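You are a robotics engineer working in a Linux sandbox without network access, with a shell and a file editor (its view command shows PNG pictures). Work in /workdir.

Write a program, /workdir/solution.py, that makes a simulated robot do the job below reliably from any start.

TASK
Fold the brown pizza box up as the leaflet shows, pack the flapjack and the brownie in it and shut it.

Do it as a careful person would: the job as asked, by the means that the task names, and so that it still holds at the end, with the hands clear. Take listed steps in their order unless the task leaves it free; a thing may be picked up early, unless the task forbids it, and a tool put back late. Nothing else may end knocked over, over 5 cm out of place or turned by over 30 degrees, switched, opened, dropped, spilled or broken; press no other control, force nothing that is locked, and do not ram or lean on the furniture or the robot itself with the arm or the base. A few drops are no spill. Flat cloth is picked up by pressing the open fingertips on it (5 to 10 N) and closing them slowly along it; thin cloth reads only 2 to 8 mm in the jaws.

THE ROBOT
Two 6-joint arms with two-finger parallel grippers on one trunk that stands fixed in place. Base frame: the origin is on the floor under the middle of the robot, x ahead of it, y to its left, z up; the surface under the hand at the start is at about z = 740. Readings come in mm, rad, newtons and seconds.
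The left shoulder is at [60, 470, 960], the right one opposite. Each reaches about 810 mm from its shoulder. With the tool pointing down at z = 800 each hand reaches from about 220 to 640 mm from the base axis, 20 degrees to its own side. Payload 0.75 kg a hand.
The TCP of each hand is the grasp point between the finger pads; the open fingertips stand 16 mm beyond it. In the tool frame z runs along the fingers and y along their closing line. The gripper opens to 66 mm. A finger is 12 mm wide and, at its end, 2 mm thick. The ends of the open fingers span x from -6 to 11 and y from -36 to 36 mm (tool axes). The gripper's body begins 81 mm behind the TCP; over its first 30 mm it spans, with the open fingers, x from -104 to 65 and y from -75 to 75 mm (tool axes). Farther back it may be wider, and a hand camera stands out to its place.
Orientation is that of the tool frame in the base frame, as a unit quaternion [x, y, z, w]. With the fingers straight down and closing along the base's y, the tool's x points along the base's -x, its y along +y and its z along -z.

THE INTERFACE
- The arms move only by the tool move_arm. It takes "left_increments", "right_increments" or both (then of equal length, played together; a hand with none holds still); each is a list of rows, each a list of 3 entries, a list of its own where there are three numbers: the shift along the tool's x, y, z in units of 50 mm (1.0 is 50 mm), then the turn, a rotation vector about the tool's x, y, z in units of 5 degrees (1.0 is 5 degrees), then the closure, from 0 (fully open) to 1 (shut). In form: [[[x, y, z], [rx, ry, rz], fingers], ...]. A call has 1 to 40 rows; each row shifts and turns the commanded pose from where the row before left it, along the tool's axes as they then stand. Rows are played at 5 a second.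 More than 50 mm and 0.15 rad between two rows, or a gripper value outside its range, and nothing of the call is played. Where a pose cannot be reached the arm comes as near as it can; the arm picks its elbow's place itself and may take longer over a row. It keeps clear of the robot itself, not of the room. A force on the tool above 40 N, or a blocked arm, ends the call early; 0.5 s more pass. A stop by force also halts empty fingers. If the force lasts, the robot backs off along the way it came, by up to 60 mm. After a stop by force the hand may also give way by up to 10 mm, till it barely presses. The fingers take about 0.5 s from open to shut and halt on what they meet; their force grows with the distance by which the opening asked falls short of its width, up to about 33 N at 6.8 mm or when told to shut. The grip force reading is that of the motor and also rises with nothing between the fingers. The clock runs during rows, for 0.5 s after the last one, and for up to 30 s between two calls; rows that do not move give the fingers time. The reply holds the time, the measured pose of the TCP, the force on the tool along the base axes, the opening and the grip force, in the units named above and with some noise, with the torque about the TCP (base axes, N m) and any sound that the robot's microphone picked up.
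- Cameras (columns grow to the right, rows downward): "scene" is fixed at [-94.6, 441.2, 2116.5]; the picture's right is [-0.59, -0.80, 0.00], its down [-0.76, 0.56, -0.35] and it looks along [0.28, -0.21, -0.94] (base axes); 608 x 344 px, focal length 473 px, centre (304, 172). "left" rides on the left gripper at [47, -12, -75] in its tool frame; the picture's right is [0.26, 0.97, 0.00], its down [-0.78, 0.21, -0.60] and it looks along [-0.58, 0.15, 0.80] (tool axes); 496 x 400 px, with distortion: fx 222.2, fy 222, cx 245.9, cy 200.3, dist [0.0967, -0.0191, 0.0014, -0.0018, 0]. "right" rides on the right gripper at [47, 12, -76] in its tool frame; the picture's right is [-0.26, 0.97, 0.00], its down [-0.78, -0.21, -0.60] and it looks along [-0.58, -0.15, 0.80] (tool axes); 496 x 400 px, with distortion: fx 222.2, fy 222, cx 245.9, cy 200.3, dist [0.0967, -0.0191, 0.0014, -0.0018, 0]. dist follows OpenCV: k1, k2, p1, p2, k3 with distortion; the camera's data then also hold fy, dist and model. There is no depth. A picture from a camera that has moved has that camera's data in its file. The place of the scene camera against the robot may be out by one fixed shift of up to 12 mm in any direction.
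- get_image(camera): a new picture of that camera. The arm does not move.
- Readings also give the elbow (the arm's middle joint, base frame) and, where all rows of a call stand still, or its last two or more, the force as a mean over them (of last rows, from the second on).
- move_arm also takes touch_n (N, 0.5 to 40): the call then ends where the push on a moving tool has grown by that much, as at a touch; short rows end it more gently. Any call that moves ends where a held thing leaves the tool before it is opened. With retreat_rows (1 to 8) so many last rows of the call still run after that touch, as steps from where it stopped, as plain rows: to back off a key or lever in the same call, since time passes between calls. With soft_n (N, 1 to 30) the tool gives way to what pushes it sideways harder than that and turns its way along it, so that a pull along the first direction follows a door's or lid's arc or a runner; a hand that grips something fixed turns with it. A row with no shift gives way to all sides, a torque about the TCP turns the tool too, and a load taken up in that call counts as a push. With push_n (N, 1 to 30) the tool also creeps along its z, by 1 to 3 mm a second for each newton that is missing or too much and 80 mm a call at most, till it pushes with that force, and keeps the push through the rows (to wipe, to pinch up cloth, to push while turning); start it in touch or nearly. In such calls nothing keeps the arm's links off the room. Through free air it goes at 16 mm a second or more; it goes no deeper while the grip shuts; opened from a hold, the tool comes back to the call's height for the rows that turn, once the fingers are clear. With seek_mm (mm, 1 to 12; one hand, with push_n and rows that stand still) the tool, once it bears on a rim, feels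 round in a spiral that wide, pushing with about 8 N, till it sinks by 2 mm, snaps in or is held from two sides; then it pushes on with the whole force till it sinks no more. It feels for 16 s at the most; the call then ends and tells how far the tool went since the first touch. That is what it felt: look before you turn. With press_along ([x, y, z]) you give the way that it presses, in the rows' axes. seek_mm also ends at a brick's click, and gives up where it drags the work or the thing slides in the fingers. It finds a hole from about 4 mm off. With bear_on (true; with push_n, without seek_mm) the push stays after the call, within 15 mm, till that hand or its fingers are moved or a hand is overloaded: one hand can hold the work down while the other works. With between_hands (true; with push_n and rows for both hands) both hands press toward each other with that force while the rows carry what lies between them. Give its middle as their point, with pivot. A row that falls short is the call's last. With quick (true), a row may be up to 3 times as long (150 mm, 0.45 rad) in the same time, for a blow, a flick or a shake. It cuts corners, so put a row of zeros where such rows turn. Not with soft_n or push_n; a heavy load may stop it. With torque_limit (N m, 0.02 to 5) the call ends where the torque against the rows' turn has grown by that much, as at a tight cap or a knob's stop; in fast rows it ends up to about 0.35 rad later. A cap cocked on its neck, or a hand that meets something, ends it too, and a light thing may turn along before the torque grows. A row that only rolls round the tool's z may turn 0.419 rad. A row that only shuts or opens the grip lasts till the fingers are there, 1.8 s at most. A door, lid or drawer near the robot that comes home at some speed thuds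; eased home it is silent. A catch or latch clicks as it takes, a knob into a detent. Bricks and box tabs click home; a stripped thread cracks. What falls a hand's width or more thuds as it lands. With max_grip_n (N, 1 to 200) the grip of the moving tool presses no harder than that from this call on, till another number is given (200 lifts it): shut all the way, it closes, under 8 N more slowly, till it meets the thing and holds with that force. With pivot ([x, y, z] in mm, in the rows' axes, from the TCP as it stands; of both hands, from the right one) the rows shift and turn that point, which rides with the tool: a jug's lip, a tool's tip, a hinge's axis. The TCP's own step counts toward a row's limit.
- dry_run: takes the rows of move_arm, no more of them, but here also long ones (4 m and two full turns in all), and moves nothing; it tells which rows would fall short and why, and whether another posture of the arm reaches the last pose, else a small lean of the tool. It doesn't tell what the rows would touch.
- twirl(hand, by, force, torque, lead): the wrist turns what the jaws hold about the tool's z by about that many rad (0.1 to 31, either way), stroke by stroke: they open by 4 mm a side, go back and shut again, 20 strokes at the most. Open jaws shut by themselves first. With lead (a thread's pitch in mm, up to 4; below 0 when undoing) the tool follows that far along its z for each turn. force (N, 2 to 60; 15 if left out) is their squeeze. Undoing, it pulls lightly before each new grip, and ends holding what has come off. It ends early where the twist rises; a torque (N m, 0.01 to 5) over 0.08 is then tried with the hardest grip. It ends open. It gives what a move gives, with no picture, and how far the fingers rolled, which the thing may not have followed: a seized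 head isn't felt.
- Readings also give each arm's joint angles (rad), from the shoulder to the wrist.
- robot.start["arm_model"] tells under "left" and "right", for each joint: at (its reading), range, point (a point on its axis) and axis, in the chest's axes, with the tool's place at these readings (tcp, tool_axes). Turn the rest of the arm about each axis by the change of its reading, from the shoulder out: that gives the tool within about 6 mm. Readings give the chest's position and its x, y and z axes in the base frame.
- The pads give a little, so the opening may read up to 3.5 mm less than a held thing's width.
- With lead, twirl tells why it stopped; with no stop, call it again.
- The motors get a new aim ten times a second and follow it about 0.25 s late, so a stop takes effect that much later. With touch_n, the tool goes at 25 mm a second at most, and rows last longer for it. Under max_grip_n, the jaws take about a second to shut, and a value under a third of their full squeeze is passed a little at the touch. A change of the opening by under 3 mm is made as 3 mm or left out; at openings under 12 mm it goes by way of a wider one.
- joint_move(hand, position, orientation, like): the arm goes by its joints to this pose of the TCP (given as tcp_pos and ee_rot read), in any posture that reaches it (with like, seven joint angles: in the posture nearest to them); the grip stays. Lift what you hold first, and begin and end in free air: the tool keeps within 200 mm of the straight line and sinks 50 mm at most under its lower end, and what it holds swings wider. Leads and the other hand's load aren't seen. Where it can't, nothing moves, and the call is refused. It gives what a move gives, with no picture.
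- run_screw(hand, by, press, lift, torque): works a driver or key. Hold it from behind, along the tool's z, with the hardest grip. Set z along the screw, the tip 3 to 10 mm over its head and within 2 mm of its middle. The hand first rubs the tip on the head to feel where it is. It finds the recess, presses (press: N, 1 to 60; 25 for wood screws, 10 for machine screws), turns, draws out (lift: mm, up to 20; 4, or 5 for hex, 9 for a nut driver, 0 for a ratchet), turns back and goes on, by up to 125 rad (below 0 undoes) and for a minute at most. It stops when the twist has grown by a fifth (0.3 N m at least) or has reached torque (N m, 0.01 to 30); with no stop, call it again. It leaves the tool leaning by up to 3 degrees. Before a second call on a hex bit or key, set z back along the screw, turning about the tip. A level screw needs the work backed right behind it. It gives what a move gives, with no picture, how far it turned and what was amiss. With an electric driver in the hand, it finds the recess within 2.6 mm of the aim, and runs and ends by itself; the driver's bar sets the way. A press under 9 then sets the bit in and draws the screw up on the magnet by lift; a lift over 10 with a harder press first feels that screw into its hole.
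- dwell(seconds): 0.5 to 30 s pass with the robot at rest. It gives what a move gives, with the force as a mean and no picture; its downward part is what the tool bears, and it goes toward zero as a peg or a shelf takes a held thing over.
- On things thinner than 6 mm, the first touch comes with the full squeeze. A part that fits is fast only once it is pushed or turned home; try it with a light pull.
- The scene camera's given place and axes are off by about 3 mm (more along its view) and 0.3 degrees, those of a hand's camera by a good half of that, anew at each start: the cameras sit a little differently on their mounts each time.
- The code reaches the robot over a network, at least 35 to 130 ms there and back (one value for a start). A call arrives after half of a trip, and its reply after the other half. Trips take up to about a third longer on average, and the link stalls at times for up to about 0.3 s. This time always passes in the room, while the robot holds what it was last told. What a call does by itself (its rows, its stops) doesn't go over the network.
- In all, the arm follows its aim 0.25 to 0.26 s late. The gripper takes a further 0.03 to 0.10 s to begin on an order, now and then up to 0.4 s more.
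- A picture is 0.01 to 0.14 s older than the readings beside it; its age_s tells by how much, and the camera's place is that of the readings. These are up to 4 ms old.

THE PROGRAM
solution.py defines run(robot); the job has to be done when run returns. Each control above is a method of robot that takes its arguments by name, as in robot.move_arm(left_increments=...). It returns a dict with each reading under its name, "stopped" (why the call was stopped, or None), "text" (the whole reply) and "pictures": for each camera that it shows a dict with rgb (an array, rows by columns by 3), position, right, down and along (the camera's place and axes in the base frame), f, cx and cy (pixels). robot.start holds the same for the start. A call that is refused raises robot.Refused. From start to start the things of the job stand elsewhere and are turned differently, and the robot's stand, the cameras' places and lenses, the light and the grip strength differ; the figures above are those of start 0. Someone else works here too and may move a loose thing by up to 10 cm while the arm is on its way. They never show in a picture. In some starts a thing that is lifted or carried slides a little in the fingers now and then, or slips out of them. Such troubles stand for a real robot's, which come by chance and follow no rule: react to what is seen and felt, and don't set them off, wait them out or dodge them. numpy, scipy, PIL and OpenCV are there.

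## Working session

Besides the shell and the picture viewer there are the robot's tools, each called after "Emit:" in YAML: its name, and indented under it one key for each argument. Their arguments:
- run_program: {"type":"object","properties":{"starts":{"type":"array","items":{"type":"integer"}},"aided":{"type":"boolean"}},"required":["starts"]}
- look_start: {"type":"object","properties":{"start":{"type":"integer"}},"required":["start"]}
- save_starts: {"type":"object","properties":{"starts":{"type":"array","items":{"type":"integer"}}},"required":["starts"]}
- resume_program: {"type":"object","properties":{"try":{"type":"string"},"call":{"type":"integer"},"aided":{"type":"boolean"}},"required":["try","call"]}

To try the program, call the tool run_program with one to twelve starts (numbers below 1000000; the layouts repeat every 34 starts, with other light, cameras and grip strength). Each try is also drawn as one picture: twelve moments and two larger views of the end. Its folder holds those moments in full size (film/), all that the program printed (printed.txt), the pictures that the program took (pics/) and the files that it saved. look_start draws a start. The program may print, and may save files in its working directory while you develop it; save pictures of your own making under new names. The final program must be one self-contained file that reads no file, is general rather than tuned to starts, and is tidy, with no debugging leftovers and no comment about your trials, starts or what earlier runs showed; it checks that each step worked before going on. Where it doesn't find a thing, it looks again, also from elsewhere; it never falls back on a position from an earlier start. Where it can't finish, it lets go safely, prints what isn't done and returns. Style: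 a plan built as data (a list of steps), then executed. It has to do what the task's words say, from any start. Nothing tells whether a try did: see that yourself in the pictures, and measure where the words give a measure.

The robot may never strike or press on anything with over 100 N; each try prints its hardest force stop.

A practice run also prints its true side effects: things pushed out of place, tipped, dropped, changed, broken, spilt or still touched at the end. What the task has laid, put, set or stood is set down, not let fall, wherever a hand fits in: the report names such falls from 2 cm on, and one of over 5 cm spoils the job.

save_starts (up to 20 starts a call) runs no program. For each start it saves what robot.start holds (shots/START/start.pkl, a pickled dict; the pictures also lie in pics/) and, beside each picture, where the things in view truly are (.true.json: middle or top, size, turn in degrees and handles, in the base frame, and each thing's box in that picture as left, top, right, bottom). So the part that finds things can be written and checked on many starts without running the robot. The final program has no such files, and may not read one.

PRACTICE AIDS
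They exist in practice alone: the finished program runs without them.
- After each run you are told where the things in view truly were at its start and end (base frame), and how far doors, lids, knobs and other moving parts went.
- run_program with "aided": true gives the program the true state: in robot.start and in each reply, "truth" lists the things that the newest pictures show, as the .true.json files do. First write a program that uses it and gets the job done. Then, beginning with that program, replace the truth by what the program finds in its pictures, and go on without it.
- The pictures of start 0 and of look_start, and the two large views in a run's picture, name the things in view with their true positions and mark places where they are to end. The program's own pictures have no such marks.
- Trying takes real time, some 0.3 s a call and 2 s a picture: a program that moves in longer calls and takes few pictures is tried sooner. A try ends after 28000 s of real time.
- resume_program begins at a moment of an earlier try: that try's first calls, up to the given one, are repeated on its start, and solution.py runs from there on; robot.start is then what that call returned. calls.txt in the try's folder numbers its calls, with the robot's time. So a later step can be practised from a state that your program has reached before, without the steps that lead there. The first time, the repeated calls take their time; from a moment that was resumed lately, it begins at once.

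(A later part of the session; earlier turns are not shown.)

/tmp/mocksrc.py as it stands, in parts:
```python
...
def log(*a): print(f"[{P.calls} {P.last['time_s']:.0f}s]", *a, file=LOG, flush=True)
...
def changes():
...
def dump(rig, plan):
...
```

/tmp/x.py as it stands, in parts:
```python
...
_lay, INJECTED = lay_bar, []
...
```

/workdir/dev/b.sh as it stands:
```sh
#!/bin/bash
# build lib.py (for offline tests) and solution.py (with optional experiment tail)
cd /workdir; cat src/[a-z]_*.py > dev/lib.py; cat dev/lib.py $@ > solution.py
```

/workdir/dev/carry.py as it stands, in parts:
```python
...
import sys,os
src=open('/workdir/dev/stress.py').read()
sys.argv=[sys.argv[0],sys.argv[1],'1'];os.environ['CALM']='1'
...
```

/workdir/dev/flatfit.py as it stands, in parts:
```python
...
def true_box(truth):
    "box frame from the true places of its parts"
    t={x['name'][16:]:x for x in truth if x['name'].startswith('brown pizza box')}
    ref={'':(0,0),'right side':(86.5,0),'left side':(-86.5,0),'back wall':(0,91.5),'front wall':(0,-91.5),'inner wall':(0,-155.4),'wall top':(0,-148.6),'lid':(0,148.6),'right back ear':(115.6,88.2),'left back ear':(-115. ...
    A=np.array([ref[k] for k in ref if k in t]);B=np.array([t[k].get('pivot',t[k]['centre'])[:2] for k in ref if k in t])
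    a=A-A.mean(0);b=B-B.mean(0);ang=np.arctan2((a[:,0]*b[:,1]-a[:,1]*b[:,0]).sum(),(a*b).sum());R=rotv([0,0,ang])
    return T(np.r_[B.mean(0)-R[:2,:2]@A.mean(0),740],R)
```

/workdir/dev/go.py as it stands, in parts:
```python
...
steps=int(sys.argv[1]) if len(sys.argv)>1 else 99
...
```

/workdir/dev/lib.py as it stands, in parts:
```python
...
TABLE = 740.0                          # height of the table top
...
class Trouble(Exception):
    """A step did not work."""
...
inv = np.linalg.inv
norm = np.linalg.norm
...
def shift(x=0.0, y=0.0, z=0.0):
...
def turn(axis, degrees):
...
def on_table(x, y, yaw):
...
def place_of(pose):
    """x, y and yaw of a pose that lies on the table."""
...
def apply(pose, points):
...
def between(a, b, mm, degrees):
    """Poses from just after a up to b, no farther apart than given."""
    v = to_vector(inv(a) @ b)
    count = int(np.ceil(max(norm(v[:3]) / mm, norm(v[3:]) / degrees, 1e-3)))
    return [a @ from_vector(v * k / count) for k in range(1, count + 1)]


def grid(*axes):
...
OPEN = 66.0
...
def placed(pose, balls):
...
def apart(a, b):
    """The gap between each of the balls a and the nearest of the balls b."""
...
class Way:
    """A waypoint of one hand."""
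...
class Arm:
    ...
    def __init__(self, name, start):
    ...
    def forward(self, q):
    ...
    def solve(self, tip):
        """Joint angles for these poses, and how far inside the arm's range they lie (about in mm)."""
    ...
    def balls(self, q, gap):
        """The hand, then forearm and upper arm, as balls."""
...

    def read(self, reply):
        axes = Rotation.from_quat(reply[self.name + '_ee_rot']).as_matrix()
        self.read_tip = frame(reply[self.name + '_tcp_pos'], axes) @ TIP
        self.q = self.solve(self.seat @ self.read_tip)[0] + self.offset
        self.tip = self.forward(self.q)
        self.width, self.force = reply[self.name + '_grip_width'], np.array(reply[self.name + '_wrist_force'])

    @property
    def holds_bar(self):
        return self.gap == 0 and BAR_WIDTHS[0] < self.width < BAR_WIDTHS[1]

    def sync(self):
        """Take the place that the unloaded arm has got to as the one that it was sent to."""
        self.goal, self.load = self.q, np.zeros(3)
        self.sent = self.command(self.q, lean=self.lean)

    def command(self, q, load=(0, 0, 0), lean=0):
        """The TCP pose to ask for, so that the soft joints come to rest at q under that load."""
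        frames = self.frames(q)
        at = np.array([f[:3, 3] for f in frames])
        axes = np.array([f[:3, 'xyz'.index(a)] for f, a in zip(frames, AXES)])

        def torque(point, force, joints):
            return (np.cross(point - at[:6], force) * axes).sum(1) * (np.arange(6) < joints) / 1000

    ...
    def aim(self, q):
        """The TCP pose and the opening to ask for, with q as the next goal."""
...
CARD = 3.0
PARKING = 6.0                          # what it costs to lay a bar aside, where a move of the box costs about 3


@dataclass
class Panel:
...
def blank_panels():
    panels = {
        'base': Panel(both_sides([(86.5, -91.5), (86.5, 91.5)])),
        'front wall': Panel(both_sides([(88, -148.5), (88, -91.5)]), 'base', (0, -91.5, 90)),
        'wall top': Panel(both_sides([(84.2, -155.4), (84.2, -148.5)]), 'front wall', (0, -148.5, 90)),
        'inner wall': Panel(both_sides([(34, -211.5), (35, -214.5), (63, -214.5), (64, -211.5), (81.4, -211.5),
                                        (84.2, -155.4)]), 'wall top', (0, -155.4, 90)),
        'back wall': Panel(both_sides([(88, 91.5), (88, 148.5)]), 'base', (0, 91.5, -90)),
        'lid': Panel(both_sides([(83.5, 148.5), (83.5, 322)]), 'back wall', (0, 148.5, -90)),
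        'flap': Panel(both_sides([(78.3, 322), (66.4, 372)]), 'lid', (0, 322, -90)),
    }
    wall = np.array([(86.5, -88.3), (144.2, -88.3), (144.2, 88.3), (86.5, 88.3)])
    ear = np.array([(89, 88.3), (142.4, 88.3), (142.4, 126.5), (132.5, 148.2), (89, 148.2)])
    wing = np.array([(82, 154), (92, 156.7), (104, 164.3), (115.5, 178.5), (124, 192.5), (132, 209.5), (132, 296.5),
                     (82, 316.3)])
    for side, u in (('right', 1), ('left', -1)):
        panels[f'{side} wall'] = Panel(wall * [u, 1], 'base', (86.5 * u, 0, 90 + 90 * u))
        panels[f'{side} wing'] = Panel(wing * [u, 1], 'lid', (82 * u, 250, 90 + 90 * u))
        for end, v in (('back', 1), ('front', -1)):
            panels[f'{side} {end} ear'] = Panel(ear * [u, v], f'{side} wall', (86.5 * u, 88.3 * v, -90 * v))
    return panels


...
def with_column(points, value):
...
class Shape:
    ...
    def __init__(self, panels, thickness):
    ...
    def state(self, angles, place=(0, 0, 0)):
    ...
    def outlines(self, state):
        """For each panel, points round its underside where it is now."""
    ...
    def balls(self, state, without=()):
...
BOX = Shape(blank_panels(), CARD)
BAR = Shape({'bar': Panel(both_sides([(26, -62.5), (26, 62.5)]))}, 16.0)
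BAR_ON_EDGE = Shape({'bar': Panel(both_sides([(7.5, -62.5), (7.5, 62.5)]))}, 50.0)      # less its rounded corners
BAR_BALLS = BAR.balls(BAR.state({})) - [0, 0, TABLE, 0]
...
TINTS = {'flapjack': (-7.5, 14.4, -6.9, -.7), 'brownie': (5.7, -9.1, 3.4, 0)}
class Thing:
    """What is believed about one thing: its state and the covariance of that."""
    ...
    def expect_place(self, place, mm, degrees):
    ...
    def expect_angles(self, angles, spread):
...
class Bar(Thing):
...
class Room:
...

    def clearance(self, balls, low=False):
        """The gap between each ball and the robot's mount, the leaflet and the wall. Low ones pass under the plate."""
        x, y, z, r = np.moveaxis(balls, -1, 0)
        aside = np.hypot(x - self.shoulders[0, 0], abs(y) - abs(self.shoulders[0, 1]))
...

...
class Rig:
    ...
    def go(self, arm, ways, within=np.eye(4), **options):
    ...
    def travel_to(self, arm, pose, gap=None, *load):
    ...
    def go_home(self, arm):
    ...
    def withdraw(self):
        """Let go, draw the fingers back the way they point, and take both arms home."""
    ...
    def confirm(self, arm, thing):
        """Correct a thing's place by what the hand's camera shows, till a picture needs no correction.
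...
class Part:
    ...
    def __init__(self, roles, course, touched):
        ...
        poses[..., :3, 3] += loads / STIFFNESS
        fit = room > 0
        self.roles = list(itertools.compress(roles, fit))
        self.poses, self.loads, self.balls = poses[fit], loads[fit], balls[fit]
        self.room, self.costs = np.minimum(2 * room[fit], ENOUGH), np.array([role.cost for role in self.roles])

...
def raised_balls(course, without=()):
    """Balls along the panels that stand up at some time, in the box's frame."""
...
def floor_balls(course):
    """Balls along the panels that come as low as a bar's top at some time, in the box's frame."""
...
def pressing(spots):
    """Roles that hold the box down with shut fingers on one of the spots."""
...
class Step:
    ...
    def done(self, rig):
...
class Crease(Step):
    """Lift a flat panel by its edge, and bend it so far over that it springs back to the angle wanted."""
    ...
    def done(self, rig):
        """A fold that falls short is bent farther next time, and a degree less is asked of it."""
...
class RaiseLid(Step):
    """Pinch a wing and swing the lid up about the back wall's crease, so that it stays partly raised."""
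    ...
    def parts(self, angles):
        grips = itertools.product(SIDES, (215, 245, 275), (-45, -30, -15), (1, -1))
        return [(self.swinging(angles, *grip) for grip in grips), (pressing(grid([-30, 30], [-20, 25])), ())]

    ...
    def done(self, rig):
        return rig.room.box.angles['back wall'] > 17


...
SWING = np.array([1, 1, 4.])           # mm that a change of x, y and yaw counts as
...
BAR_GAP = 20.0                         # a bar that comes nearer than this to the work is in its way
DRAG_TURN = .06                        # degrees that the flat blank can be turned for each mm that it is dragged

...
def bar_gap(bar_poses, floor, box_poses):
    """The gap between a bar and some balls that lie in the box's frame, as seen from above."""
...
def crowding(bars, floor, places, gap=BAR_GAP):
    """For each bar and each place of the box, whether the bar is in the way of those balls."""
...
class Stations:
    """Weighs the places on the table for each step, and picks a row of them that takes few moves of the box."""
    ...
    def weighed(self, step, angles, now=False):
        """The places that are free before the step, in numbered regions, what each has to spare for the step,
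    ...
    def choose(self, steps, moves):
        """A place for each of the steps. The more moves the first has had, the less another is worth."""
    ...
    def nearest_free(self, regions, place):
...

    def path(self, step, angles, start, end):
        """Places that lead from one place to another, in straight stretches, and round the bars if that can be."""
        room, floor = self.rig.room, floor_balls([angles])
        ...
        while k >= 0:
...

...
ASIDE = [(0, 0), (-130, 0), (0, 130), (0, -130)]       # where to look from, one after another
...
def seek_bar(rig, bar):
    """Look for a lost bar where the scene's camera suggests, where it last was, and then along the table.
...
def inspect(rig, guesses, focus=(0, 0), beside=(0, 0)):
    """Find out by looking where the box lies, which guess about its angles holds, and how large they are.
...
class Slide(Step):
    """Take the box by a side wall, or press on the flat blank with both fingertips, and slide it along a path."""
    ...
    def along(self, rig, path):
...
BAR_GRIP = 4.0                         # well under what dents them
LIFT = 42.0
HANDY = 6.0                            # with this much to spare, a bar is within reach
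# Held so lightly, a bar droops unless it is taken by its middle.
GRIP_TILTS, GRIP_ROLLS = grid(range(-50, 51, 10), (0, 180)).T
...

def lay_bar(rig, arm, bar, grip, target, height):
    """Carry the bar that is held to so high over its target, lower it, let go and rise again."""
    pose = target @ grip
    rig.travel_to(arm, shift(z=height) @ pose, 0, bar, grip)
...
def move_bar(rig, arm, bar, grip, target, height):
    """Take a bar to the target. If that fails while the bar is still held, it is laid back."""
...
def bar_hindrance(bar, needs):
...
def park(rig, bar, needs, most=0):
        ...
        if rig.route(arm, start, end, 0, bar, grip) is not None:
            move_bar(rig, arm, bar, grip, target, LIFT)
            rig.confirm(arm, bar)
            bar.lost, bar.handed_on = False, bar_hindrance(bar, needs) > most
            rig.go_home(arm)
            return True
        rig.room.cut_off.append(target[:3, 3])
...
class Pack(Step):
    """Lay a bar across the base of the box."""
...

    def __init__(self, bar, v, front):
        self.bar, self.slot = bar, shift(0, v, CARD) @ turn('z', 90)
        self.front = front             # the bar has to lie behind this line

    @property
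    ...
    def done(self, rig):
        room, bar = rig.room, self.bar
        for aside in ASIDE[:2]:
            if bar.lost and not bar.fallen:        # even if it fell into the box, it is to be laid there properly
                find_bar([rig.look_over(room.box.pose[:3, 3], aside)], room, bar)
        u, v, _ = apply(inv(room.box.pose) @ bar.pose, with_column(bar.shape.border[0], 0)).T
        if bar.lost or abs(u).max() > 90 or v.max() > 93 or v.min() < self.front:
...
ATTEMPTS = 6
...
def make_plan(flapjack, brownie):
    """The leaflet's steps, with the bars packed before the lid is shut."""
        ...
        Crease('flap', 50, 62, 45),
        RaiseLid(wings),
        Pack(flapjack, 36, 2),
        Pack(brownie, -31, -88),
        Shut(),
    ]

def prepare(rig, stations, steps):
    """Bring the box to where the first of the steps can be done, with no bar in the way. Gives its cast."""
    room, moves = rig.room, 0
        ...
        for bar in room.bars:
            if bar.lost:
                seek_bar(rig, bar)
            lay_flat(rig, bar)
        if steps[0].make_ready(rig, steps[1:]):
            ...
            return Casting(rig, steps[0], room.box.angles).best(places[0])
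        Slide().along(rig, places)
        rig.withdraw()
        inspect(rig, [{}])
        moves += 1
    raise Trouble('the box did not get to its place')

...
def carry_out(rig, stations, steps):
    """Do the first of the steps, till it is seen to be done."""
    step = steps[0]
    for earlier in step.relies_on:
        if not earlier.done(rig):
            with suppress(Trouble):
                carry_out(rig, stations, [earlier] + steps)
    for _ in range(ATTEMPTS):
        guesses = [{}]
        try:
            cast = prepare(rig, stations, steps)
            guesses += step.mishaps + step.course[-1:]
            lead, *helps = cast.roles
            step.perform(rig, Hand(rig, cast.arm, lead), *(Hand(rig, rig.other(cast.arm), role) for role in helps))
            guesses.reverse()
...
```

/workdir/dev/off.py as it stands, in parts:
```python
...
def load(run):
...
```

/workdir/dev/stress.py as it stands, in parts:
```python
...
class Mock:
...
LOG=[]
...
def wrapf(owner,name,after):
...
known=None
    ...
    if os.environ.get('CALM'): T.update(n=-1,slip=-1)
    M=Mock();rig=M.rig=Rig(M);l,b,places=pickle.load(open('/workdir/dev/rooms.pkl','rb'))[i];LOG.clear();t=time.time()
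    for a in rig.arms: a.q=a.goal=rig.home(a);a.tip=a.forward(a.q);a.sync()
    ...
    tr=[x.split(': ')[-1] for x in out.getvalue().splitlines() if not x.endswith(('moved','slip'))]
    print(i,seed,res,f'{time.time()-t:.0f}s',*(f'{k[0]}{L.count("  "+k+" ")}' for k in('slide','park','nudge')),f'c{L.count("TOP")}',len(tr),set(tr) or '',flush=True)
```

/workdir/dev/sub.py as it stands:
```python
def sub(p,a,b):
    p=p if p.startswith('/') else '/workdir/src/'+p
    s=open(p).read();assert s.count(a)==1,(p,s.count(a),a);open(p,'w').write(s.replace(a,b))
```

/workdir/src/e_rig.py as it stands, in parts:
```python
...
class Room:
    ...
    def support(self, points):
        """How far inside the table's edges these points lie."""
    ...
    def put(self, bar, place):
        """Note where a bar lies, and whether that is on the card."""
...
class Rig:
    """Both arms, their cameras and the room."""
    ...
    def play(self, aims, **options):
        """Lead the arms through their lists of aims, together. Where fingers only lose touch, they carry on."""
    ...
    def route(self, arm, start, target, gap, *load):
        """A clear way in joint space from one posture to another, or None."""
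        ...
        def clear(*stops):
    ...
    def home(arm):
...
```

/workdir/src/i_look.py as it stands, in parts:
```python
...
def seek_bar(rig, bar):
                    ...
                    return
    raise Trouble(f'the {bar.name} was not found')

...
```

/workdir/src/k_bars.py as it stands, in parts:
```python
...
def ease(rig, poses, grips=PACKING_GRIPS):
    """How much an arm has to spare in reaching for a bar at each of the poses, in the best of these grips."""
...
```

```bash
cd /workdir && cat > /tmp/e.py <<'E'
from sub import sub
sub('f_roles.py','''        fit = room > 0
''','''        fit = room > 0
        if not fit.any():
            raise Trouble('no hand fits in')
''')
sub('c_box.py','''PARKING = 6.0                          # what it costs to lay a bar aside, where a move of the box costs about 3
''','''PARKING = 6.0                          # what it costs to lay a bar aside, where a move of the box costs about 3
LID_MIDDLE = 235.0
LID_RAISED = 17.0                      # from this angle of the back wall on, fingers fit under the lid
''')
sub('g_steps.py',"(pressing(grid([-30, 30], [-20, 25])), ())]","(pressing(grid([-30, 30], [-25])), ())]")
sub('g_steps.py',"        return rig.room.box.angles['back wall'] > 17\n","        return rig.room.lid_raised\n")
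sub('e_rig.py','''    def clearance(self, balls, low=False):
''','''    @property
    def lid_raised(self):
        return self.box.angles['back wall'] > LID_RAISED

    def on_lid(self, bar):
        """Whether a bar lies on the lid after that has got its rim, and so may be holding it down."""
        return bar.height > 0 and self.box.angles['flap'] > 30 and (inv(self.box.pose) @ bar.pose)[1, 3] > 90

    def clearance(self, balls, low=False):
''')
sub('k_bars.py','''LIFT = 42.0
''','''LIFT = 42.0
LIFT_OFF_LID = 140.0                   # for the lid comes up after it
''')
sub('k_bars.py','''    try:
        lay_bar(rig, arm, bar, grip, target, height)
''','''    try:
        if rig.room.on_lid(bar):
            rig.go(arm, [Way(shift(z=LIFT_OFF_LID) @ bar.pose @ grip, 0, pace=8)])
            rig.room.box.expect_angles({'back wall': LID_RAISED - 2}, 10)
        lay_bar(rig, arm, bar, grip, target, height)
''')
sub('k_bars.py','''            move_bar(rig, arm, bar, grip, target, LIFT)
            rig.confirm(arm, bar)
            bar.lost, bar.handed_on = False, bar_hindrance(bar, needs) > most
            rig.go_home(arm)
''','''            off_lid = rig.room.on_lid(bar)
            move_bar(rig, arm, bar, grip, target, LIFT)
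            rig.confirm(arm, bar)
            bar.lost, bar.handed_on = False, bar_hindrance(bar, needs) > most
            rig.go_home(arm)
            if off_lid:
                inspect_lid(rig)
''')
sub('k_bars.py','''    def __init__(self, bar, v, front):
        self.bar, self.slot = bar, shift(0, v, CARD) @ turn('z', 90)
        self.front = front             # the bar has to lie behind this line
''','''    def __init__(self, bar, v, front, raise_lid):
        self.bar, self.slot = bar, shift(0, v, CARD) @ turn('z', 90)
        self.front = front             # the bar has to lie behind this line
        self.relies_on = [raise_lid]   # that needs a free spot on the base
''')
sub('k_bars.py','''        room, bar = rig.room, self.bar
        for aside in ASIDE[:2]:
''','''        room, bar = rig.room, self.bar
        if any(loose.fallen and loose.lost for loose in room.bars):    # coming down on the lid, it presses that flat
            inspect_lid(rig)
        for aside in ASIDE[:2]:
''')
open('src/i_look.py','a').write('''

def inspect_lid(rig):
    """Find out how far the open lid is raised."""
    inspect(rig, [{'back wall': angle} for angle in (RaiseLid.rest, 0)], RaiseLid.focus)
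''')
sub('h_plan.py','''    def path(self, step, angles, start, end):
''','''    def path_away(self, step, bar):
        """Places that lead the box to where it neither covers a bar nor hems it in; none if it is there already."""
        room = self.rig.room
        here, angles = room.box.state[:3], room.box.angles
        regions = self.weighed(step, angles)[0]
        free = self.places[regions == regions[self.nearest_free(regions, here)]]
        places = np.vstack([here, free[~crowding(room.bars, floor_balls([angles]), free).any(0)]])
        gaps = bar_gap(bar.pose, BOX.balls(BOX.state(angles)), on_table(*places.T))
        best = (norm((places - here) * SWING, axis=1) + 5 * np.maximum(ELBOW_ROOM - gaps, 0)).argmin()
        return self.path(step, angles, here, places[best]) if best else []

    def path(self, step, angles, start, end):
''')
sub('h_plan.py','''DRAG_TURN = .06 ''','''ELBOW_ROOM = 100.0                     # this far from the box, a bar can be seen and got at from all sides
DRAG_TURN = .06 ''')
sub('l_run.py','''    return [
        *[Crease(f'{side} wall\'''','''    raise_lid = RaiseLid(wings)
    return [
        *[Crease(f'{side} wall\'''')
sub('l_run.py','''        RaiseLid(wings),
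        Pack(flapjack, 36, 2),
        Pack(brownie, -31, -88),
''','''        raise_lid,
        Pack(flapjack, 36, 2, raise_lid),
        Pack(brownie, -31, -88, raise_lid),
''')
sub('l_run.py','''def prepare(rig, stations, steps):
''','''def slide_box(rig, path):
    """Move the box along a path and see where it gets to. Tells whether there was a path."""
    if len(path):
        Slide().along(rig, path)
        rig.withdraw()
        inspect(rig, [{}])
    return len(path) > 0


def keep_track(rig, stations, step, bar):
    """Find a lost bar. One that is nowhere to be seen may lie under the raised lid."""
    try:
        seek_bar(rig, bar)
    except Trouble:
        if not rig.room.lid_raised:
            raise
        bar.expect_place(place_of(rig.room.box.pose @ shift(0, LID_MIDDLE)), 30, 30)
        slide_box(rig, stations.path_away(step, bar))
        seek_bar(rig, bar)


def prepare(rig, stations, steps):
''')
sub('l_run.py','''            if bar.lost:
                seek_bar(rig, bar)
''','''            if bar.lost:
                keep_track(rig, stations, steps[0], bar)
''')
sub('l_run.py','''        Slide().along(rig, places)
        rig.withdraw()
        inspect(rig, [{}])
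        moves += 1
''','''        slide_box(rig, places)
        moves += 1
''')
sub('l_run.py','''    for earlier in step.relies_on:
        if not earlier.done(rig):
            with suppress(Trouble):
                carry_out(rig, stations, [earlier] + steps)
    for _ in range(ATTEMPTS):
        guesses = [{}]
''','''    for _ in range(ATTEMPTS):
        for earlier in step.relies_on:
            if not earlier.done(rig):
                with suppress(Trouble):
                    carry_out(rig, stations, [earlier] + steps)
        guesses = [{}]
''')
E
./py /tmp/e.py; (echo "DROP=(340,260);ATTEMPTS=3"; cat dev/inject.py) > /tmp/x.py; python3 dev/go.py 99 1 103_start159 13 /tmp/x.py; awk 'length>120' dev/lib.py
```

```text
resume 103_start159 call 509
```

Emit:
resume_program:
  try: "103_start159"
  call: 509
  aided: true

```text
start 159: the program ran to its end; ended at 1698 s after 111 calls; force stops 0; side effects: none; picture: runs/108_start159/film.png
truly, at the start (base frame, mm): brown pizza box middle [363.0, 223.0, 741.0], turned 73.0 degrees; flapjack middle [430.0, -40.0, 748.0], turned 67.0 degrees; brown pizza box inside top [361.0, 223.0, 743.0], turned 73.0 degrees; brownie middle [568.0, -34.0, 748.0], turned 169.0 degrees; brown pizza box right side middle [396.0, 333.0, 741.0], turned to -0.0 degrees (shut 90.0, open 0.0); brown pizza box right back ear middle [284.0, 367.0, 741.0], turned to 0.0 degrees (shut 90.0, open 0.0); brown pizza box back wall middle [248.0, 258.0, 741.0], turned to -0.0 degrees (shut 90.0, open 0.0); leaflet middle [474.0, 523.0, 873.0], turned -46.0 degrees; brown pizza box right front ear middle [509.0, 299.0, 741.0], turned to -0.0 degrees (shut 90.0, open 0.0); brown pizza box front wall middle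 [478.0, 188.0, 741.0], turned to -0.0 degrees (shut 90.0, open 0.0); brown pizza box left side middle [329.0, 113.0, 741.0], turned to 0.0 degrees (shut 90.0, open 0.0); brown pizza box wall top middle [508.0, 179.0, 741.0], turned to -0.0 degrees (shut 90.0, open 0.0); brown pizza box left back ear middle [217.0, 147.0, 741.0], turned to 0.0 degrees (shut 90.0, open 0.0); brown pizza box left front ear middle [442.0, 79.0, 741.0], turned to -0.0 degrees (shut 90.0, open 0.0); brown pizza box inner wall middle [538.0, 169.0, 741.0], turned to -0.0 degrees (shut 90.0, open 0.0); brown pizza box lid middle [138.0, 291.0, 741.0], turned to 0.0 degrees (shut 90.0, open 0.0)
truly, at the end (base frame, mm): leaflet middle [474.0, 523.0, 873.0], turned -46.0 degrees
truly, parts that move: brown pizza box right side turns from 90 (shut) to 0 (open) degrees: -0 at the start, -0 to 90.2 on the way, 89.9 at the end; brown pizza box right back ear turns from 90 (shut) to 0 (open) degrees: 0 at the start, 0 to 90 on the way, 89.5 at the end; brown pizza box back wall turns from 90 (shut) to 0 (open) degrees: -0 at the start, -0 to 90.4 on the way, 87.9 at the end; brown pizza box right front ear turns from 90 (shut) to 0 (open) degrees: -0 at the start, -0 to 89.6 on the way, 89.6 at the end; brown pizza box front wall turns from 90 (shut) to 0 (open) degrees: -0 at the start, -0 to 89.6 on the way, 89.6 at the end; brown pizza box left side turns from 90 (shut) to 0 (open) degrees: 0 at the start, 0 to 91.3 on the way, 91.3 at the end; brown pizza box wall top turns from 90 (shut) to 0 (open) degrees: -0 at the start, -0 to 80.9 on the way, 80.9 at the end; brown pizza box left back ear turns from 90 (shut) to 0 (open) degrees: 0 at the start, 0 to 90 on the way, 89.5 at the end
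pack the brownie: injected
```

```bash
cd /workdir && cat runs/108_start159/log.txt | grep -v closing | cut -c1-170
```

```text
[509 1422s]    sync left [  17.  143. -114.   -1.  -24.    9.]
[509 1422s]    sync right [ -61. -403. -106.   -2.  -26.   -9.]
[509 1422s] == 13 pack the brownie
[509 1422s]   cast left spare 16 at [360.  63.   8.]
[512 1438s]    l confirm [146. 741.  -1.] FL=67 fx=359 fy=103 fz=751 fyaw=-80 bx=132 by=740 bz=748 byaw=179
[514 1439s]    l confirm [146. 741.  -1.] 
[519 1449s]     bar w47.2 f2.8
[520 1451s]     bar w47.2 f3.0
[520 1451s]   took w47.2 f3.0 by=741 bz=786
[520 1451s]   inject at 25 40 [ 287.  276. 1158.] [-42. 221. -89.]
[521 1457s]   > heard: thud
[521 1457s]    sync left [ 9. -1. -3.  0.  0.  0.]
[521 1457s]   TROUBLE in perform: injected LS=91 rb=85 lb=89 BW=2 LID=-2 FL=66 rw=92 lw=93 x=360 y=64 yaw=12 fy=101 fyaw=-77 bx=316 by=327 bz=752 byaw=111
[525 1466s]   inspect err [ 6. -5. -1.] RS:94/90 LS:88/91 rb:91/85 WT:73/80 BW:22/2 rw:89/92 lw:98/93 | RS=90 FW=90 WT=80 IW=99
[528 1471s]   inspect err [ 4. -5. -1.] rb:91/85 WT:73/80 | 
[532 1477s]    find True False [322. 323. -70.] 
[532 1477s]   seek_bar [322. 323. -70.] 
[534 1485s]    l confirm [322. 323. -70.] 
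[536 1486s]    l confirm [322. 322. -70.] 
[541 1496s]     bar w46.6 f4.1
[542 1497s]     bar w46.6 f3.2
[542 1497s]   took w46.6 f3.2 bz=792
[545 1505s]     bar w46.6 f3.8
[548 1510s]   laid bx=557 by=241 bz=748 byaw=120
[550 1510s]    l confirm [562. 233. -60.] 
[554 1519s]   inspect err [ 4. -5. -1.] rb:91/85 WT:73/80 | 
[554 1519s]   park at [562. 233. -60.] False 
[554 1519s]   cast left spare 10 at [364.  58.  12.]
[556 1524s]    r confirm err [ 2. -6. -0.] rb:91/85 WT:73/80 lf=90
[557 1527s]    r hold lag[-1. -2. -0.] F[-4. -6. 22.] w0  
[557 1527s]    held F[-3. -7. 22.] load[  0.   0. -12.] 
[559 1532s]    l confirm err [ 2. -6. -1.] rb:91/85 WT:73/80 rf=90
[560 1535s]    l take lag[ 1.  3. -3.] F[-3. -1.  1.] w2  rw=97
[561 1541s]    l swing lag[ 1.  2. -1.] F[-4.  6. -2.] w2  BW=74 LID=4 fx=361
[563 1553s]    l back lag[-0. -1.  1.] F[-1. -1. -2.] w30  rb=89 LID=-1 rw=92 fy=103
[564 1555s]    r let go lag[ 2.  2. -1.] F[-0.  0. -1.] w0  
[569 1566s]   inspect err [ 3. -6. -0.] WT:73/80 BW:24/29 LID:3/-1 | BW=29
[569 1566s]   cast left spare 23 at [364.  59.  11.]
[571 1573s]    l confirm [562. 233. -60.] 
[573 1574s]    l confirm [561. 234. -60.] 
[578 1584s]     bar w46.2 f3.3
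[579 1586s]     bar w46.2 f3.8
[579 1586s]   took w46.2 f3.8 bx=560 by=241 bz=793
[581 1593s]     bar w46.2 f3.7
[584 1598s]   laid bx=369 by=37 bz=751 byaw=-78
[588 1608s]   inspect err [ 2. -6. -0.] WT:72/80 BW:25/29 | 
[591 1615s] == 14 shut the lid
[591 1615s]   cast left spare 17 at [363.  59.  11.]
[593 1621s]    r confirm err [ 3. -5. -1.] WT:72/80 BW:25/29 
[594 1624s]    r take lag[-0.  1.  1.] F[-4. -4.  6.] w2  y=65
[596 1637s]    l raise lag[4. 1. 1.] F[-1.  3. -0.] w0  BW=90 LID=23 x=362
[598 1644s]    r free lag[ 1.  1. -0.] F[ 1.  2. -2.] w26  
[599 1647s]    l lower lag[ 1. -2.  2.] F[-0. -1.  2.] w0  LID=61
[601 1652s]    r confirm err [ 2. -6. -0.] WT:72/80 
[602 1654s]    r catch lag[-1. -3. -5.] F[ 1. -1.  2.] w53  LID=69 FL=70
[603 1657s]    l block lag[ 3.  3. -0.] F[-2.  3.  1.] w0  FL=73
[604 1659s]    r curl lag[-1. -2. -6.] F[ 3. -1. -0.] w39  LID=72 FL=108
[605 1662s]    r tuck lag[-3.  2. -4.] F[-2. -2.  0.] w66 H[ 2.  0. -0.] [-1.  1. -0.] LID=81 FL=96 y=60 fy=99 by=33
[606 1663s]    r press lag[-4. -1. -5.] F[-2. -1.  8.] w66  LID=93 FL=87
[608 1673s]    r off lag[ 2. -0. -1.] F[-1.  0. -1.] w66  fx=363
[609 1675s]    l leave lag[-1. -0.  0.] F[-1. -0. -2.] w0  BW=88
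[616 1692s]   inspect err [-0. -3. -0.] LS:94/91 rb:85/90 WT:72/81 LID:89/93 | 
[619 1698s]   inspect err [ 2. -7. -1.] FW:96/90 WT:72/81 BW:91/88 LID:89/93 lw:90/93 | 
[619 1698s] ALL DONE
[620 1698s] end 
```

```bash
cd /workdir && cat > dev/inject2.py <<'E'
def lay_bar(rig, arm, bar, grip, target, height):
    if INJECTED: return _lay(rig, arm, bar, grip, target, height)
    INJECTED.append(1)
    pose = rig.room.box.pose @ shift(*AT[:3]) @ turn('z', AT[3])
    pose = max([pose @ grip, pose @ turn('z', 180) @ grip], key=lambda p: arm.solve(p)[1])
    rig.travel_to(arm, pose, 0, bar, grip)
    rig.go(arm, [Way(pose, OPEN, rest=4)])
    log('  released', changes())
    raise Trouble('injected')
E
(echo "AT=(0,160,125,80);ATTEMPTS=3"; cat dev/inject.py dev/inject2.py) > /tmp/x.py; python3 dev/go.py 1 1 103_start159 13 /tmp/x.py
```

```text
resume 103_start159 call 509
```

Emit:
resume_program:
  try: "103_start159"
  call: 509
  aided: true

```text
start 159: the program ran to its end; ended at 1655 s after 93 calls; force stops 0; side effects: none; picture: runs/109_start159/film.png
truly, at the start (base frame, mm): brown pizza box middle [363.0, 223.0, 741.0], turned 73.0 degrees; flapjack middle [430.0, -40.0, 748.0], turned 67.0 degrees; brown pizza box inside top [361.0, 223.0, 743.0], turned 73.0 degrees; brownie middle [568.0, -34.0, 748.0], turned 169.0 degrees; brown pizza box right side middle [396.0, 333.0, 741.0], turned to -0.0 degrees (shut 90.0, open 0.0); brown pizza box right back ear middle [284.0, 367.0, 741.0], turned to 0.0 degrees (shut 90.0, open 0.0); brown pizza box back wall middle [248.0, 258.0, 741.0], turned to -0.0 degrees (shut 90.0, open 0.0); leaflet middle [474.0, 523.0, 873.0], turned -46.0 degrees; brown pizza box right front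 ear middle [509.0, 299.0, 741.0], turned to -0.0 degrees (shut 90.0, open 0.0); brown pizza box front wall middle [478.0, 188.0, 741.0], turned to -0.0 degrees (shut 90.0, open 0.0); brown pizza box left side middle [329.0, 113.0, 741.0], turned to 0.0 degrees (shut 90.0, open 0.0); brown pizza box wall top middle [508.0, 179.0, 741.0], turned to -0.0 degrees (shut 90.0, open 0.0); brown pizza box left back ear middle [217.0, 147.0, 741.0], turned to 0.0 degrees (shut 90.0, open 0.0); brown pizza box left front ear middle [442.0, 79.0, 741.0], turned to -0.0 degrees (shut 90.0, open 0.0); brown pizza box inner wall middle [538.0, 169.0, 741.0], turned to -0.0 degrees (shut 90.0, open 0.0); brown pizza box lid middle [138.0, 291.0, 741.0], turned to 0.0 degrees (shut 90.0, open 0.0)
truly, at the end (base frame, mm): brown pizza box middle [358.0, 66.0, 741.0], turned 9.0 degrees; flapjack middle [359.0, 101.0, 751.0], turned -81.0 degrees; brown pizza box inside top [358.0, 68.0, 743.0], turned 9.0 degrees; brownie middle [368.0, 37.0, 751.0], turned 99.0 degrees; brown pizza box lid flap middle [310.0, 365.0, 857.0], turned to 66.6 degrees (shut 90.0, open 0.0); brown pizza box right lid wing middle [404.0, 294.0, 821.0], turned to 92.1 degrees (shut 90.0, open 0.0); leaflet middle [474.0, 523.0, 873.0], turned -46.0 degrees; brown pizza box left lid wing middle [244.0, 268.0, 821.0], turned to 93.5 degrees (shut 90.0, open 0.0); brown pizza box lid middle [323.0, 286.0, 799.0], turned to -1.1 degrees (shut 90.0, open 0.0)
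truly, parts that move: brown pizza box right side turns from 90 (shut) to 0 (open) degrees: -0 at the start, -0 to 90.2 on the way, 89.9 at the end; brown pizza box right back ear turns from 90 (shut) to 0 (open) degrees: 0 at the start, 0 to 88.5 on the way, 88.5 at the end; brown pizza box back wall turns from 90 (shut) to 0 (open) degrees: -0 at the start, -0 to 70.5 on the way, 24.3 at the end; brown pizza box right front ear turns from 90 (shut) to 0 (open) degrees: -0 at the start, -0 to 89.6 on the way, 89.6 at the end; brown pizza box front wall turns from 90 (shut) to 0 (open) degrees: -0 at the start, -0 to 89.6 on the way, 89.6 at the end; brown pizza box left side turns from 90 (shut) to 0 (open) degrees: 0 at the start, 0 to 91.3 on the way, 91.3 at the end; brown pizza box wall top turns from 90 (shut) to 0 (open) degrees: -0 at the start, -0 to 80 on the way, 80 at the end; brown pizza box left back ear turns from 90 (shut) to 0 (open) degrees: 0 at the start, 0 to 89.2 on the way, 89.2 at the end
pack the brownie: injected
raise the lid: a thing is not where it was
```

```bash
cd /workdir && cat runs/109_start159/log.txt | grep -v -E "closing|sync|bar w" | cut -c1-170
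```

```text
[509 1422s] == 13 pack the brownie
[509 1422s]   cast left spare 16 at [360.  63.   8.]
[512 1437s]    l confirm [146. 741.  -1.] FL=67 fx=359 fy=103 fz=751 fyaw=-80 bx=132 by=740 bz=748 byaw=179
[514 1438s]    l confirm [146. 741.  -1.] 
[520 1450s]   took w46.0 f3.5 bz=786
[522 1458s]   released RS=90 LS=91 rb=85 lb=89 FW=90 WT=80 rw=92 lw=94 x=359 y=67 yaw=9 bx=329 by=221 bz=751 byaw=85
[522 1458s]   TROUBLE in perform: injected 
[526 1468s]   inspect err [ 6. -5. -1.] RS:95/90 LS:88/91 rb:91/85 WT:73/80 BW:24/0 rw:89/92 lw:97/94 | IW=99
[529 1472s]   inspect err [ 4. -5. -0.] rb:91/85 WT:73/80 | 
[533 1477s]    find True False [333. 217.  84.] 
[533 1477s]   seek_bar [333. 217.  84.] 
[535 1490s]   TROUBLE in confirm: a thing is not where it was 
[539 1503s]   inspect err [ 3. -5. -0.] rb:91/85 WT:73/80 | 
[543 1508s]    find True False [332. 218.  84.] 
[543 1508s]   seek_bar [332. 218.  84.] 
[545 1518s]    l confirm [332. 218.  84.] 
[547 1519s]    l confirm [332. 218.  84.] 
[553 1531s]   took w47.2 f2.9 bz=794
[559 1543s]   laid bx=555 by=237 bz=748 byaw=90
[560 1543s]    l confirm [560. 230.  90.] 
[564 1553s]   inspect err [ 3. -6. -0.] rb:91/85 WT:73/80 | 
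[564 1553s]   park at [560. 230.  90.] False 
[564 1553s]   cast left spare 15 at [361.  61.   9.]
[566 1558s]    r confirm err [ 2. -5. -1.] rb:91/85 WT:73/80 lf=90
[567 1562s]    r hold lag[0. 2. 2.] F[-2. -3. 22.] w0  
[567 1562s]    held F[-1. -3. 22.] load[  0.   0. -12.] 
[569 1566s]    l confirm err [ 2. -5. -1.] rb:91/85 WT:73/80 rf=90
[570 1570s]    l take lag[-0.  2. -0.] F[-3.  0.  2.] w2  rw=97
[571 1576s]    l swing lag[-1.  3. -1.] F[-3.  4. -1.] w2  rb=88 BW=70 LID=7
[573 1587s]    l back lag[0. 3. 3.] F[-1.  0. -2.] w30  BW=24 LID=-1 rw=92
[574 1590s]    r let go lag[ 4.  4. -1.] F[-0.  0. -2.] w0  fy=101
[579 1602s]   inspect err [ 4. -5. -1.] WT:73/80 BW:21/24 lw:91/94 | 
[579 1602s]   cast left spare 17 at [362.  60.   9.]
[581 1611s]    l confirm [560. 230.  90.] 
[583 1612s]    l confirm [561. 230.  90.] 
[589 1624s]   took w45.4 f5.0 bz=788
[594 1633s]   laid bx=368 by=37 bz=751 byaw=99
[598 1648s]   inspect err [ 2. -5. -1.] WT:72/80 BW:22/24 | 
[602 1654s] end 
```

```bash
cd /workdir && cat > /tmp/e.py <<'E'
from sub import sub
sub('e_rig.py','''    def on_lid(self, bar):
        """Whether a bar lies on the lid after that has got its rim, and so may be holding it down."""
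        return bar.height > 0 and self.box.angles['flap'] > 30 and (inv(self.box.pose) @ bar.pose)[1, 3] > 90

''','')
sub('k_bars.py','''LIFT_OFF_LID = 140.0                   # for the lid comes up after it
''','')
sub('k_bars.py','''        if rig.room.on_lid(bar):
            rig.go(arm, [Way(shift(z=LIFT_OFF_LID) @ bar.pose @ grip, 0, pace=8)])
            rig.room.box.expect_angles({'back wall': LID_RAISED - 2}, 10)
''','')
sub('k_bars.py','''            off_lid = rig.room.on_lid(bar)
''','')
sub('k_bars.py','''            if off_lid:
                inspect_lid(rig)
''','')
sub('k_bars.py','''        if any(loose.fallen and loose.lost for loose in room.bars):    # coming down on the lid, it presses that flat
            inspect_lid(rig)
''','''        if any(loose.fallen and loose.lost for loose in room.bars):    # coming down on the lid, it presses that flat
            inspect(rig, [{}, {'back wall': 0}], RaiseLid.focus)
''')
sub('i_look.py','''

def inspect_lid(rig):
    """Find out how far the open lid is raised."""
    inspect(rig, [{'back wall': angle} for angle in (RaiseLid.rest, 0)], RaiseLid.focus)
''','')
E
./py /tmp/e.py; dev/b.sh; cat > dev/land.py <<'E'
"""land.py layout trials [seed0]: bars that slip anywhere on their way and bounce; ideal robot. KIND=pack|park"""
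import sys,os,copy
head=open('/workdir/dev/stress.py').read().split('lay=G[')[0]
exec(head)
KIND=os.environ.get('KIND','pack')
lay=G['lay_bar'];TRUE={}
def under_lid(rig,pose):
    lid=[o for n,o in zip(BOX.names,BOX.outlines(rig.room.box.state)) if n in('lid','flap','back wall')]
    pts=apply(pose,with_column(BAR.border[0],0))[:,:2]
    return np.mean([any(cv2.pointPolygonTest(o[:,:2].astype(np.float32),tuple(map(float,p)),False)>0 for o in lid) for p in pts])
def lay_bar(rig,arm,bar,grip,target,height):
    T['slip']-=1;room=rig.room
    if T['slip']==0:
        path=rig.route(arm,arm.goal,arm.solve(shift(z=height)@target@grip)[0],0,bar,grip)
        for _ in range(200 if path is not None else 0):
            q=path[rnd.integers(len(path))];c=arm.forward(q)@inv(grip);h=c[2,3]-TABLE
            p=place_of(c)+rnd.normal(size=3)*np.array([.16,.16,.15])*h;pose=on_table(*p);u,v,_=place_of(inv(room.box.pose)@pose)
            balls=placed(pose,BAR_BALLS);others=[b.balls() for b in room.bars if b is not bar]
            if room.clearance(balls).min()<1 or room.support(balls[:,:3]).min()<-10 or others and apart(balls,np.vstack(others)).min()<0: continue
            angles=room.box.angles;kind='table';u0,v0,_=place_of(inv(room.box.pose)@c)
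            if angles['back wall']>10 and abs(u0)<75 and 110<v0<330:
                if apart(balls,placed(room.box.pose,raised_balls([angles|{'back wall':0}]))).min()<0 or abs(u)>80 or not 100<v<320: continue
                kind='lid';TRUE['flat']=True
            elif apart(balls,placed(room.box.pose,raised_balls([angles]))).min()<0: continue
            elif angles['back wall']>10 and under_lid(rig,pose)>.4: kind='under'
            elif apart(balls,room.box.balls()).min()<0: kind='card'
            if os.environ.get('ONLY',kind)!=kind: TRUE.pop('flat',0);continue
            T['kind']=kind;TRUE[bar.name]=p
            rig.play({arm:[arm.aim(q)]});M.soft=False;arm.width=0;log('  slip',kind,p,'box frame',np.r_[u,v],'ease',ease(rig,pose));raise Trouble('slip')
    lay(rig,arm,bar,grip,target,height);TRUE[bar.name]=place_of(target)
def seek_bar(rig,bar):
    if rig.room.box.angles['back wall']>10 and under_lid(rig,on_table(*TRUE[bar.name]))>.4: log('  hidden');raise Trouble('not found')
    rig.room.put(bar,TRUE[bar.name]+rnd.normal(size=3)*[1,1,1]);bar.lost=False;log('  seek',bar.name,bar.state[:3],'ease',ease(rig,bar.pose))
def inspect(rig,guesses,*a,**k):
    box=rig.room.box;box.expect_angles({'back wall':0} if {'back wall':0} in guesses and TRUE.pop('flat',0) else guesses[0],1);box.expect_place(box.state[:3]+rnd.normal(size=3)*[2,2,.7],1,1)
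def shoved(r,rig,bar,o):
    if r: TRUE[bar.name]=bar.state[:3]+rnd.normal(size=3)*[4,4,5]
wrapf(None,'shove',shoved)
def slid(r,s,rig,path):
    floor=floor_balls([rig.room.box.angles])
    for b in rig.room.bars:
        g=bar_gap(on_table(*TRUE[b.name]),floor,on_table(*np.array(path).T))
        if g.min()<min(4,g[0]-3): log('  SWEPT',b.name)
wrapf(Slide,'along',slid)
RaiseLid.done=lambda s,rig:rig.room.box.angles['back wall']>17
G.update(lay_bar=lay_bar,seek_bar=seek_bar,inspect=inspect);Rig.confirm=lambda *a:None
rnd=np.random.default_rng(i);T=dict(slip=-1)
M=Mock();rig=M.rig=Rig(M);l,b,places=pickle.load(open('/workdir/dev/rooms.pkl','rb'))[i]
for a in rig.arms: a.q=a.goal=rig.home(a);a.tip=a.forward(a.q);a.sync()
rig.room.leaflet=l;rig.room.box=Thing(BOX,b);rig.room.bars=[Bar(n) for n in TINTS]
for bar,p in zip(rig.room.bars,places): rig.room.put(bar,p);TRUE[bar.name]=np.array(p)
plan=make_plan(*rig.room.bars);st=Stations(rig);st.choose(plan,0)
while KIND=='pack' and len(plan)>3: carry_out(rig,st,plan);plan.pop(0)
keep={id(x):x for x in (BOX,BAR,BAR_ON_EDGE,Mock.start)}
for v in st.known.values(): keep[id(v)]=v
base=(M,rig,plan,st,dict(TRUE))
for seed in range(S0,S0+N):
    M,rig,plan,st,t0=copy.deepcopy(base,dict(keep));TRUE.clear();TRUE.update(t0)
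    rnd=np.random.default_rng([i,seed]);T=dict(slip=rnd.choice([1,2] if KIND=='pack' else [1,2,2,3,3]),kind='none');LOG.clear();t=time.time();out=io.StringIO();res='done'
    try:
        with contextlib.redirect_stdout(out):
            while plan: log('==',plan[0].title);carry_out(rig,st,plan);plan.pop(0)
    except Trouble as e: res='FAIL'
    L='\n'.join(LOG);os.makedirs('/tmp/land',exist_ok=True);open(f'/tmp/land/{KIND}{i}_{seed}.txt','w').write(L+'\n'+out.getvalue())
    if res=='FAIL':
        for x in rig.room.bars: x.state[:3]=TRUE[x.name]
        thing=lambda t:dict(vars(t),shape=t.shape is BOX)
        pickle.dump(dict(arms=[dict(vars(a)) for a in rig.arms],leaflet=l,box=thing(rig.room.box),bars=[thing(b) for b in rig.room.bars],left=len(plan)),open(f'/tmp/land/{KIND}{i}_{seed}.pkl','wb'))
    tr=[x.split(': ')[-1] for x in out.getvalue().splitlines() if not x.endswith('slip')]
    print(i,seed,T['kind'],res,f'{time.time()-t:.0f}s',*(f'{k[0]}{L.count("  "+k+" ")}' for k in('slide','park','nudge')),f'c{L.count("TOP")}','hidden'*('hidden' in L),'SWEPT'*('SWEPT' in L),len(tr),set(tr) or '',flush=True)
E
export OMP_NUM_THREADS=1 OPENBLAS_NUM_THREADS=1; (timeout 500 ./py dev/land.py 23 14 > /tmp/l23.txt 2>&1 &  timeout 500 ./py dev/land.py 17 14 > /tmp/l17.txt 2>&1; wait); cat /tmp/l23.txt /tmp/l17.txt | cut -c1-170
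```

```text
Traceback (most recent call last):
  File "/workdir/dev/land.py", line 58, in <module>
    M,rig,plan,st,t0=copy.deepcopy(base,dict(keep));TRUE.clear();TRUE.update(t0)
                     ^^^^^^^^^^^^^
AttributeError: 'function' object has no attribute 'deepcopy'
Traceback (most recent call last):
  File "/workdir/dev/land.py", line 58, in <module>
    M,rig,plan,st,t0=copy.deepcopy(base,dict(keep));TRUE.clear();TRUE.update(t0)
                     ^^^^^^^^^^^^^
AttributeError: 'function' object has no attribute 'deepcopy'
```

```bash
cd /workdir && sed -i 's/^KIND=os/from copy import deepcopy\nKIND=os/; s/copy\.deepcopy/deepcopy/' dev/land.py; export OMP_NUM_THREADS=1 OPENBLAS_NUM_THREADS=1; (timeout 500 ./py dev/land.py 23 14 > /tmp/l23.txt 2>&1 &  timeout 500 ./py dev/land.py 17 14 > /tmp/l17.txt 2>&1; wait); cat /tmp/l23.txt /tmp/l17.txt | cut -c1-170
```

```text
23 0 lid done 11s s0 p1 n0 c0   0 
23 1 under done 9s s2 p0 n0 c0 hidden  0 
23 2 table done 8s s0 p0 n0 c0   0 
23 3 card done 9s s2 p0 n0 c0 hidden  0 
23 4 card done 16s s0 p1 n0 c0   0 
23 5 lid done 11s s0 p1 n0 c0   0 
23 6 card done 12s s0 p1 n0 c0   0 
23 7 card done 12s s0 p1 n0 c0   0 
23 8 table done 8s s0 p0 n0 c0   0 
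23 9 card done 17s s2 p1 n0 c0   1 {'a bar is in the way'}
23 10 table done 8s s0 p0 n0 c0   0 
23 11 table done 8s s0 p0 n0 c0   0 
23 12 table done 8s s0 p0 n0 c0   0 
23 13 table done 8s s0 p0 n0 c0   0 
17 0 card done 24s s1 p1 n1 c0   0 
17 1 lid done 21s s1 p1 n1 c0   0 
17 2 card done 22s s1 p1 n1 c0   0 
17 3 table done 16s s2 p0 n1 c0   0 
17 4 table done 16s s2 p0 n1 c0   0 
17 5 table done 15s s1 p0 n1 c0   0 
17 6 table done 16s s2 p0 n1 c0   0 
17 7 table done 14s s0 p0 n1 c0   0 
17 8 card done 19s s1 p1 n1 c0   0 
17 9 lid done 18s s1 p1 n1 c0   0 
17 10 card done 20s s1 p1 n1 c0   0 
17 11 table done 15s s1 p0 n1 c0   0 
17 12 lid done 20s s1 p1 n1 c0   0 
17 13 card done 20s s2 p1 n1 c0   0 
```

```bash
cd /workdir && cat > dev/landall.sh <<'E'
#!/bin/bash
# landall.sh out trials seed0 layouts...
cd /workdir; O=$1; N=$2; S=$3; shift; shift; shift; cp dev/lib.py /tmp/landlib.py; : > $O
printf '%s\n' "$@" | SRC=/tmp/landlib.py OMP_NUM_THREADS=1 OPENBLAS_NUM_THREADS=1 xargs -P2 -n1 sh -c "./py dev/land.py \$0 $N $S >> $O 2>&1"
E
chmod +x dev/landall.sh; dev/landall.sh /tmp/land_pack.txt 9 20 $(seq 0 33)
```

```text
Still running in the background as job /tmp/bash_jobs.1000/6b66c73fac31 (pid 4072).
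```

```bash
cd /workdir && sleep 500; wc -l < /tmp/land_pack.txt; grep -E "FAIL|SWEPT|Error|\{" /tmp/land_pack.txt | cut -c1-170
```

```text
151
4 21 under done 8s s3 p0 n0 c0 hidden SWEPT 0 
4 25 card done 12s s3 p1 n0 c0  SWEPT 0 
```

```bash
cd /workdir && wc -l < /tmp/land_pack.txt; grep -E "FAIL|SWEPT|Error|\{" /tmp/land_pack.txt | cut -c1-170; awk '{print $3}' /tmp/land_pack.txt | sort | uniq -c; grep -c hidden /tmp/land_pack.txt; cat /tmp/land/pack4_21.txt /tmp/land/pack4_25.txt
```

```text
271
4 21 under done 8s s3 p0 n0 c0 hidden SWEPT 0 
4 25 card done 12s s3 p1 n0 c0  SWEPT 0 
23 27 card done 16s s2 p1 n0 c0   4 {'a bar is in the way'}
    111 card
     13 lid
    132 table
     15 under
14
== pack the flapjack
== pack the brownie
  slip under [342. 181. 250.] box frame [-13. 147.] ease 25.0
  hidden
  slide [460. -30. -29.]
  SWEPT brownie
  seek brownie [342. 179. 251.] ease 25.0
  slide [460.   0. -29.]
== shut the lid
  slide [460. -90.   3.]
pack the brownie: slip
== pack the flapjack
== pack the brownie
  slip card [309.  95.  52.] box frame [-46.  65.] ease 25.0
  seek brownie [308.  96.  51.] ease 25.0
  cannot brownie [308.  96.  51.] False 
  cannot brownie [308.  96.  51.] False 
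  cannot brownie [308.  96.  51.] False 
  slide [460. -30. -21.]
  SWEPT brownie
  park brownie [260. 110.  60.] False 
  slide [420. -30. -21.]
== shut the lid
  slide [440. -90.   3.]
pack the brownie: slip
```

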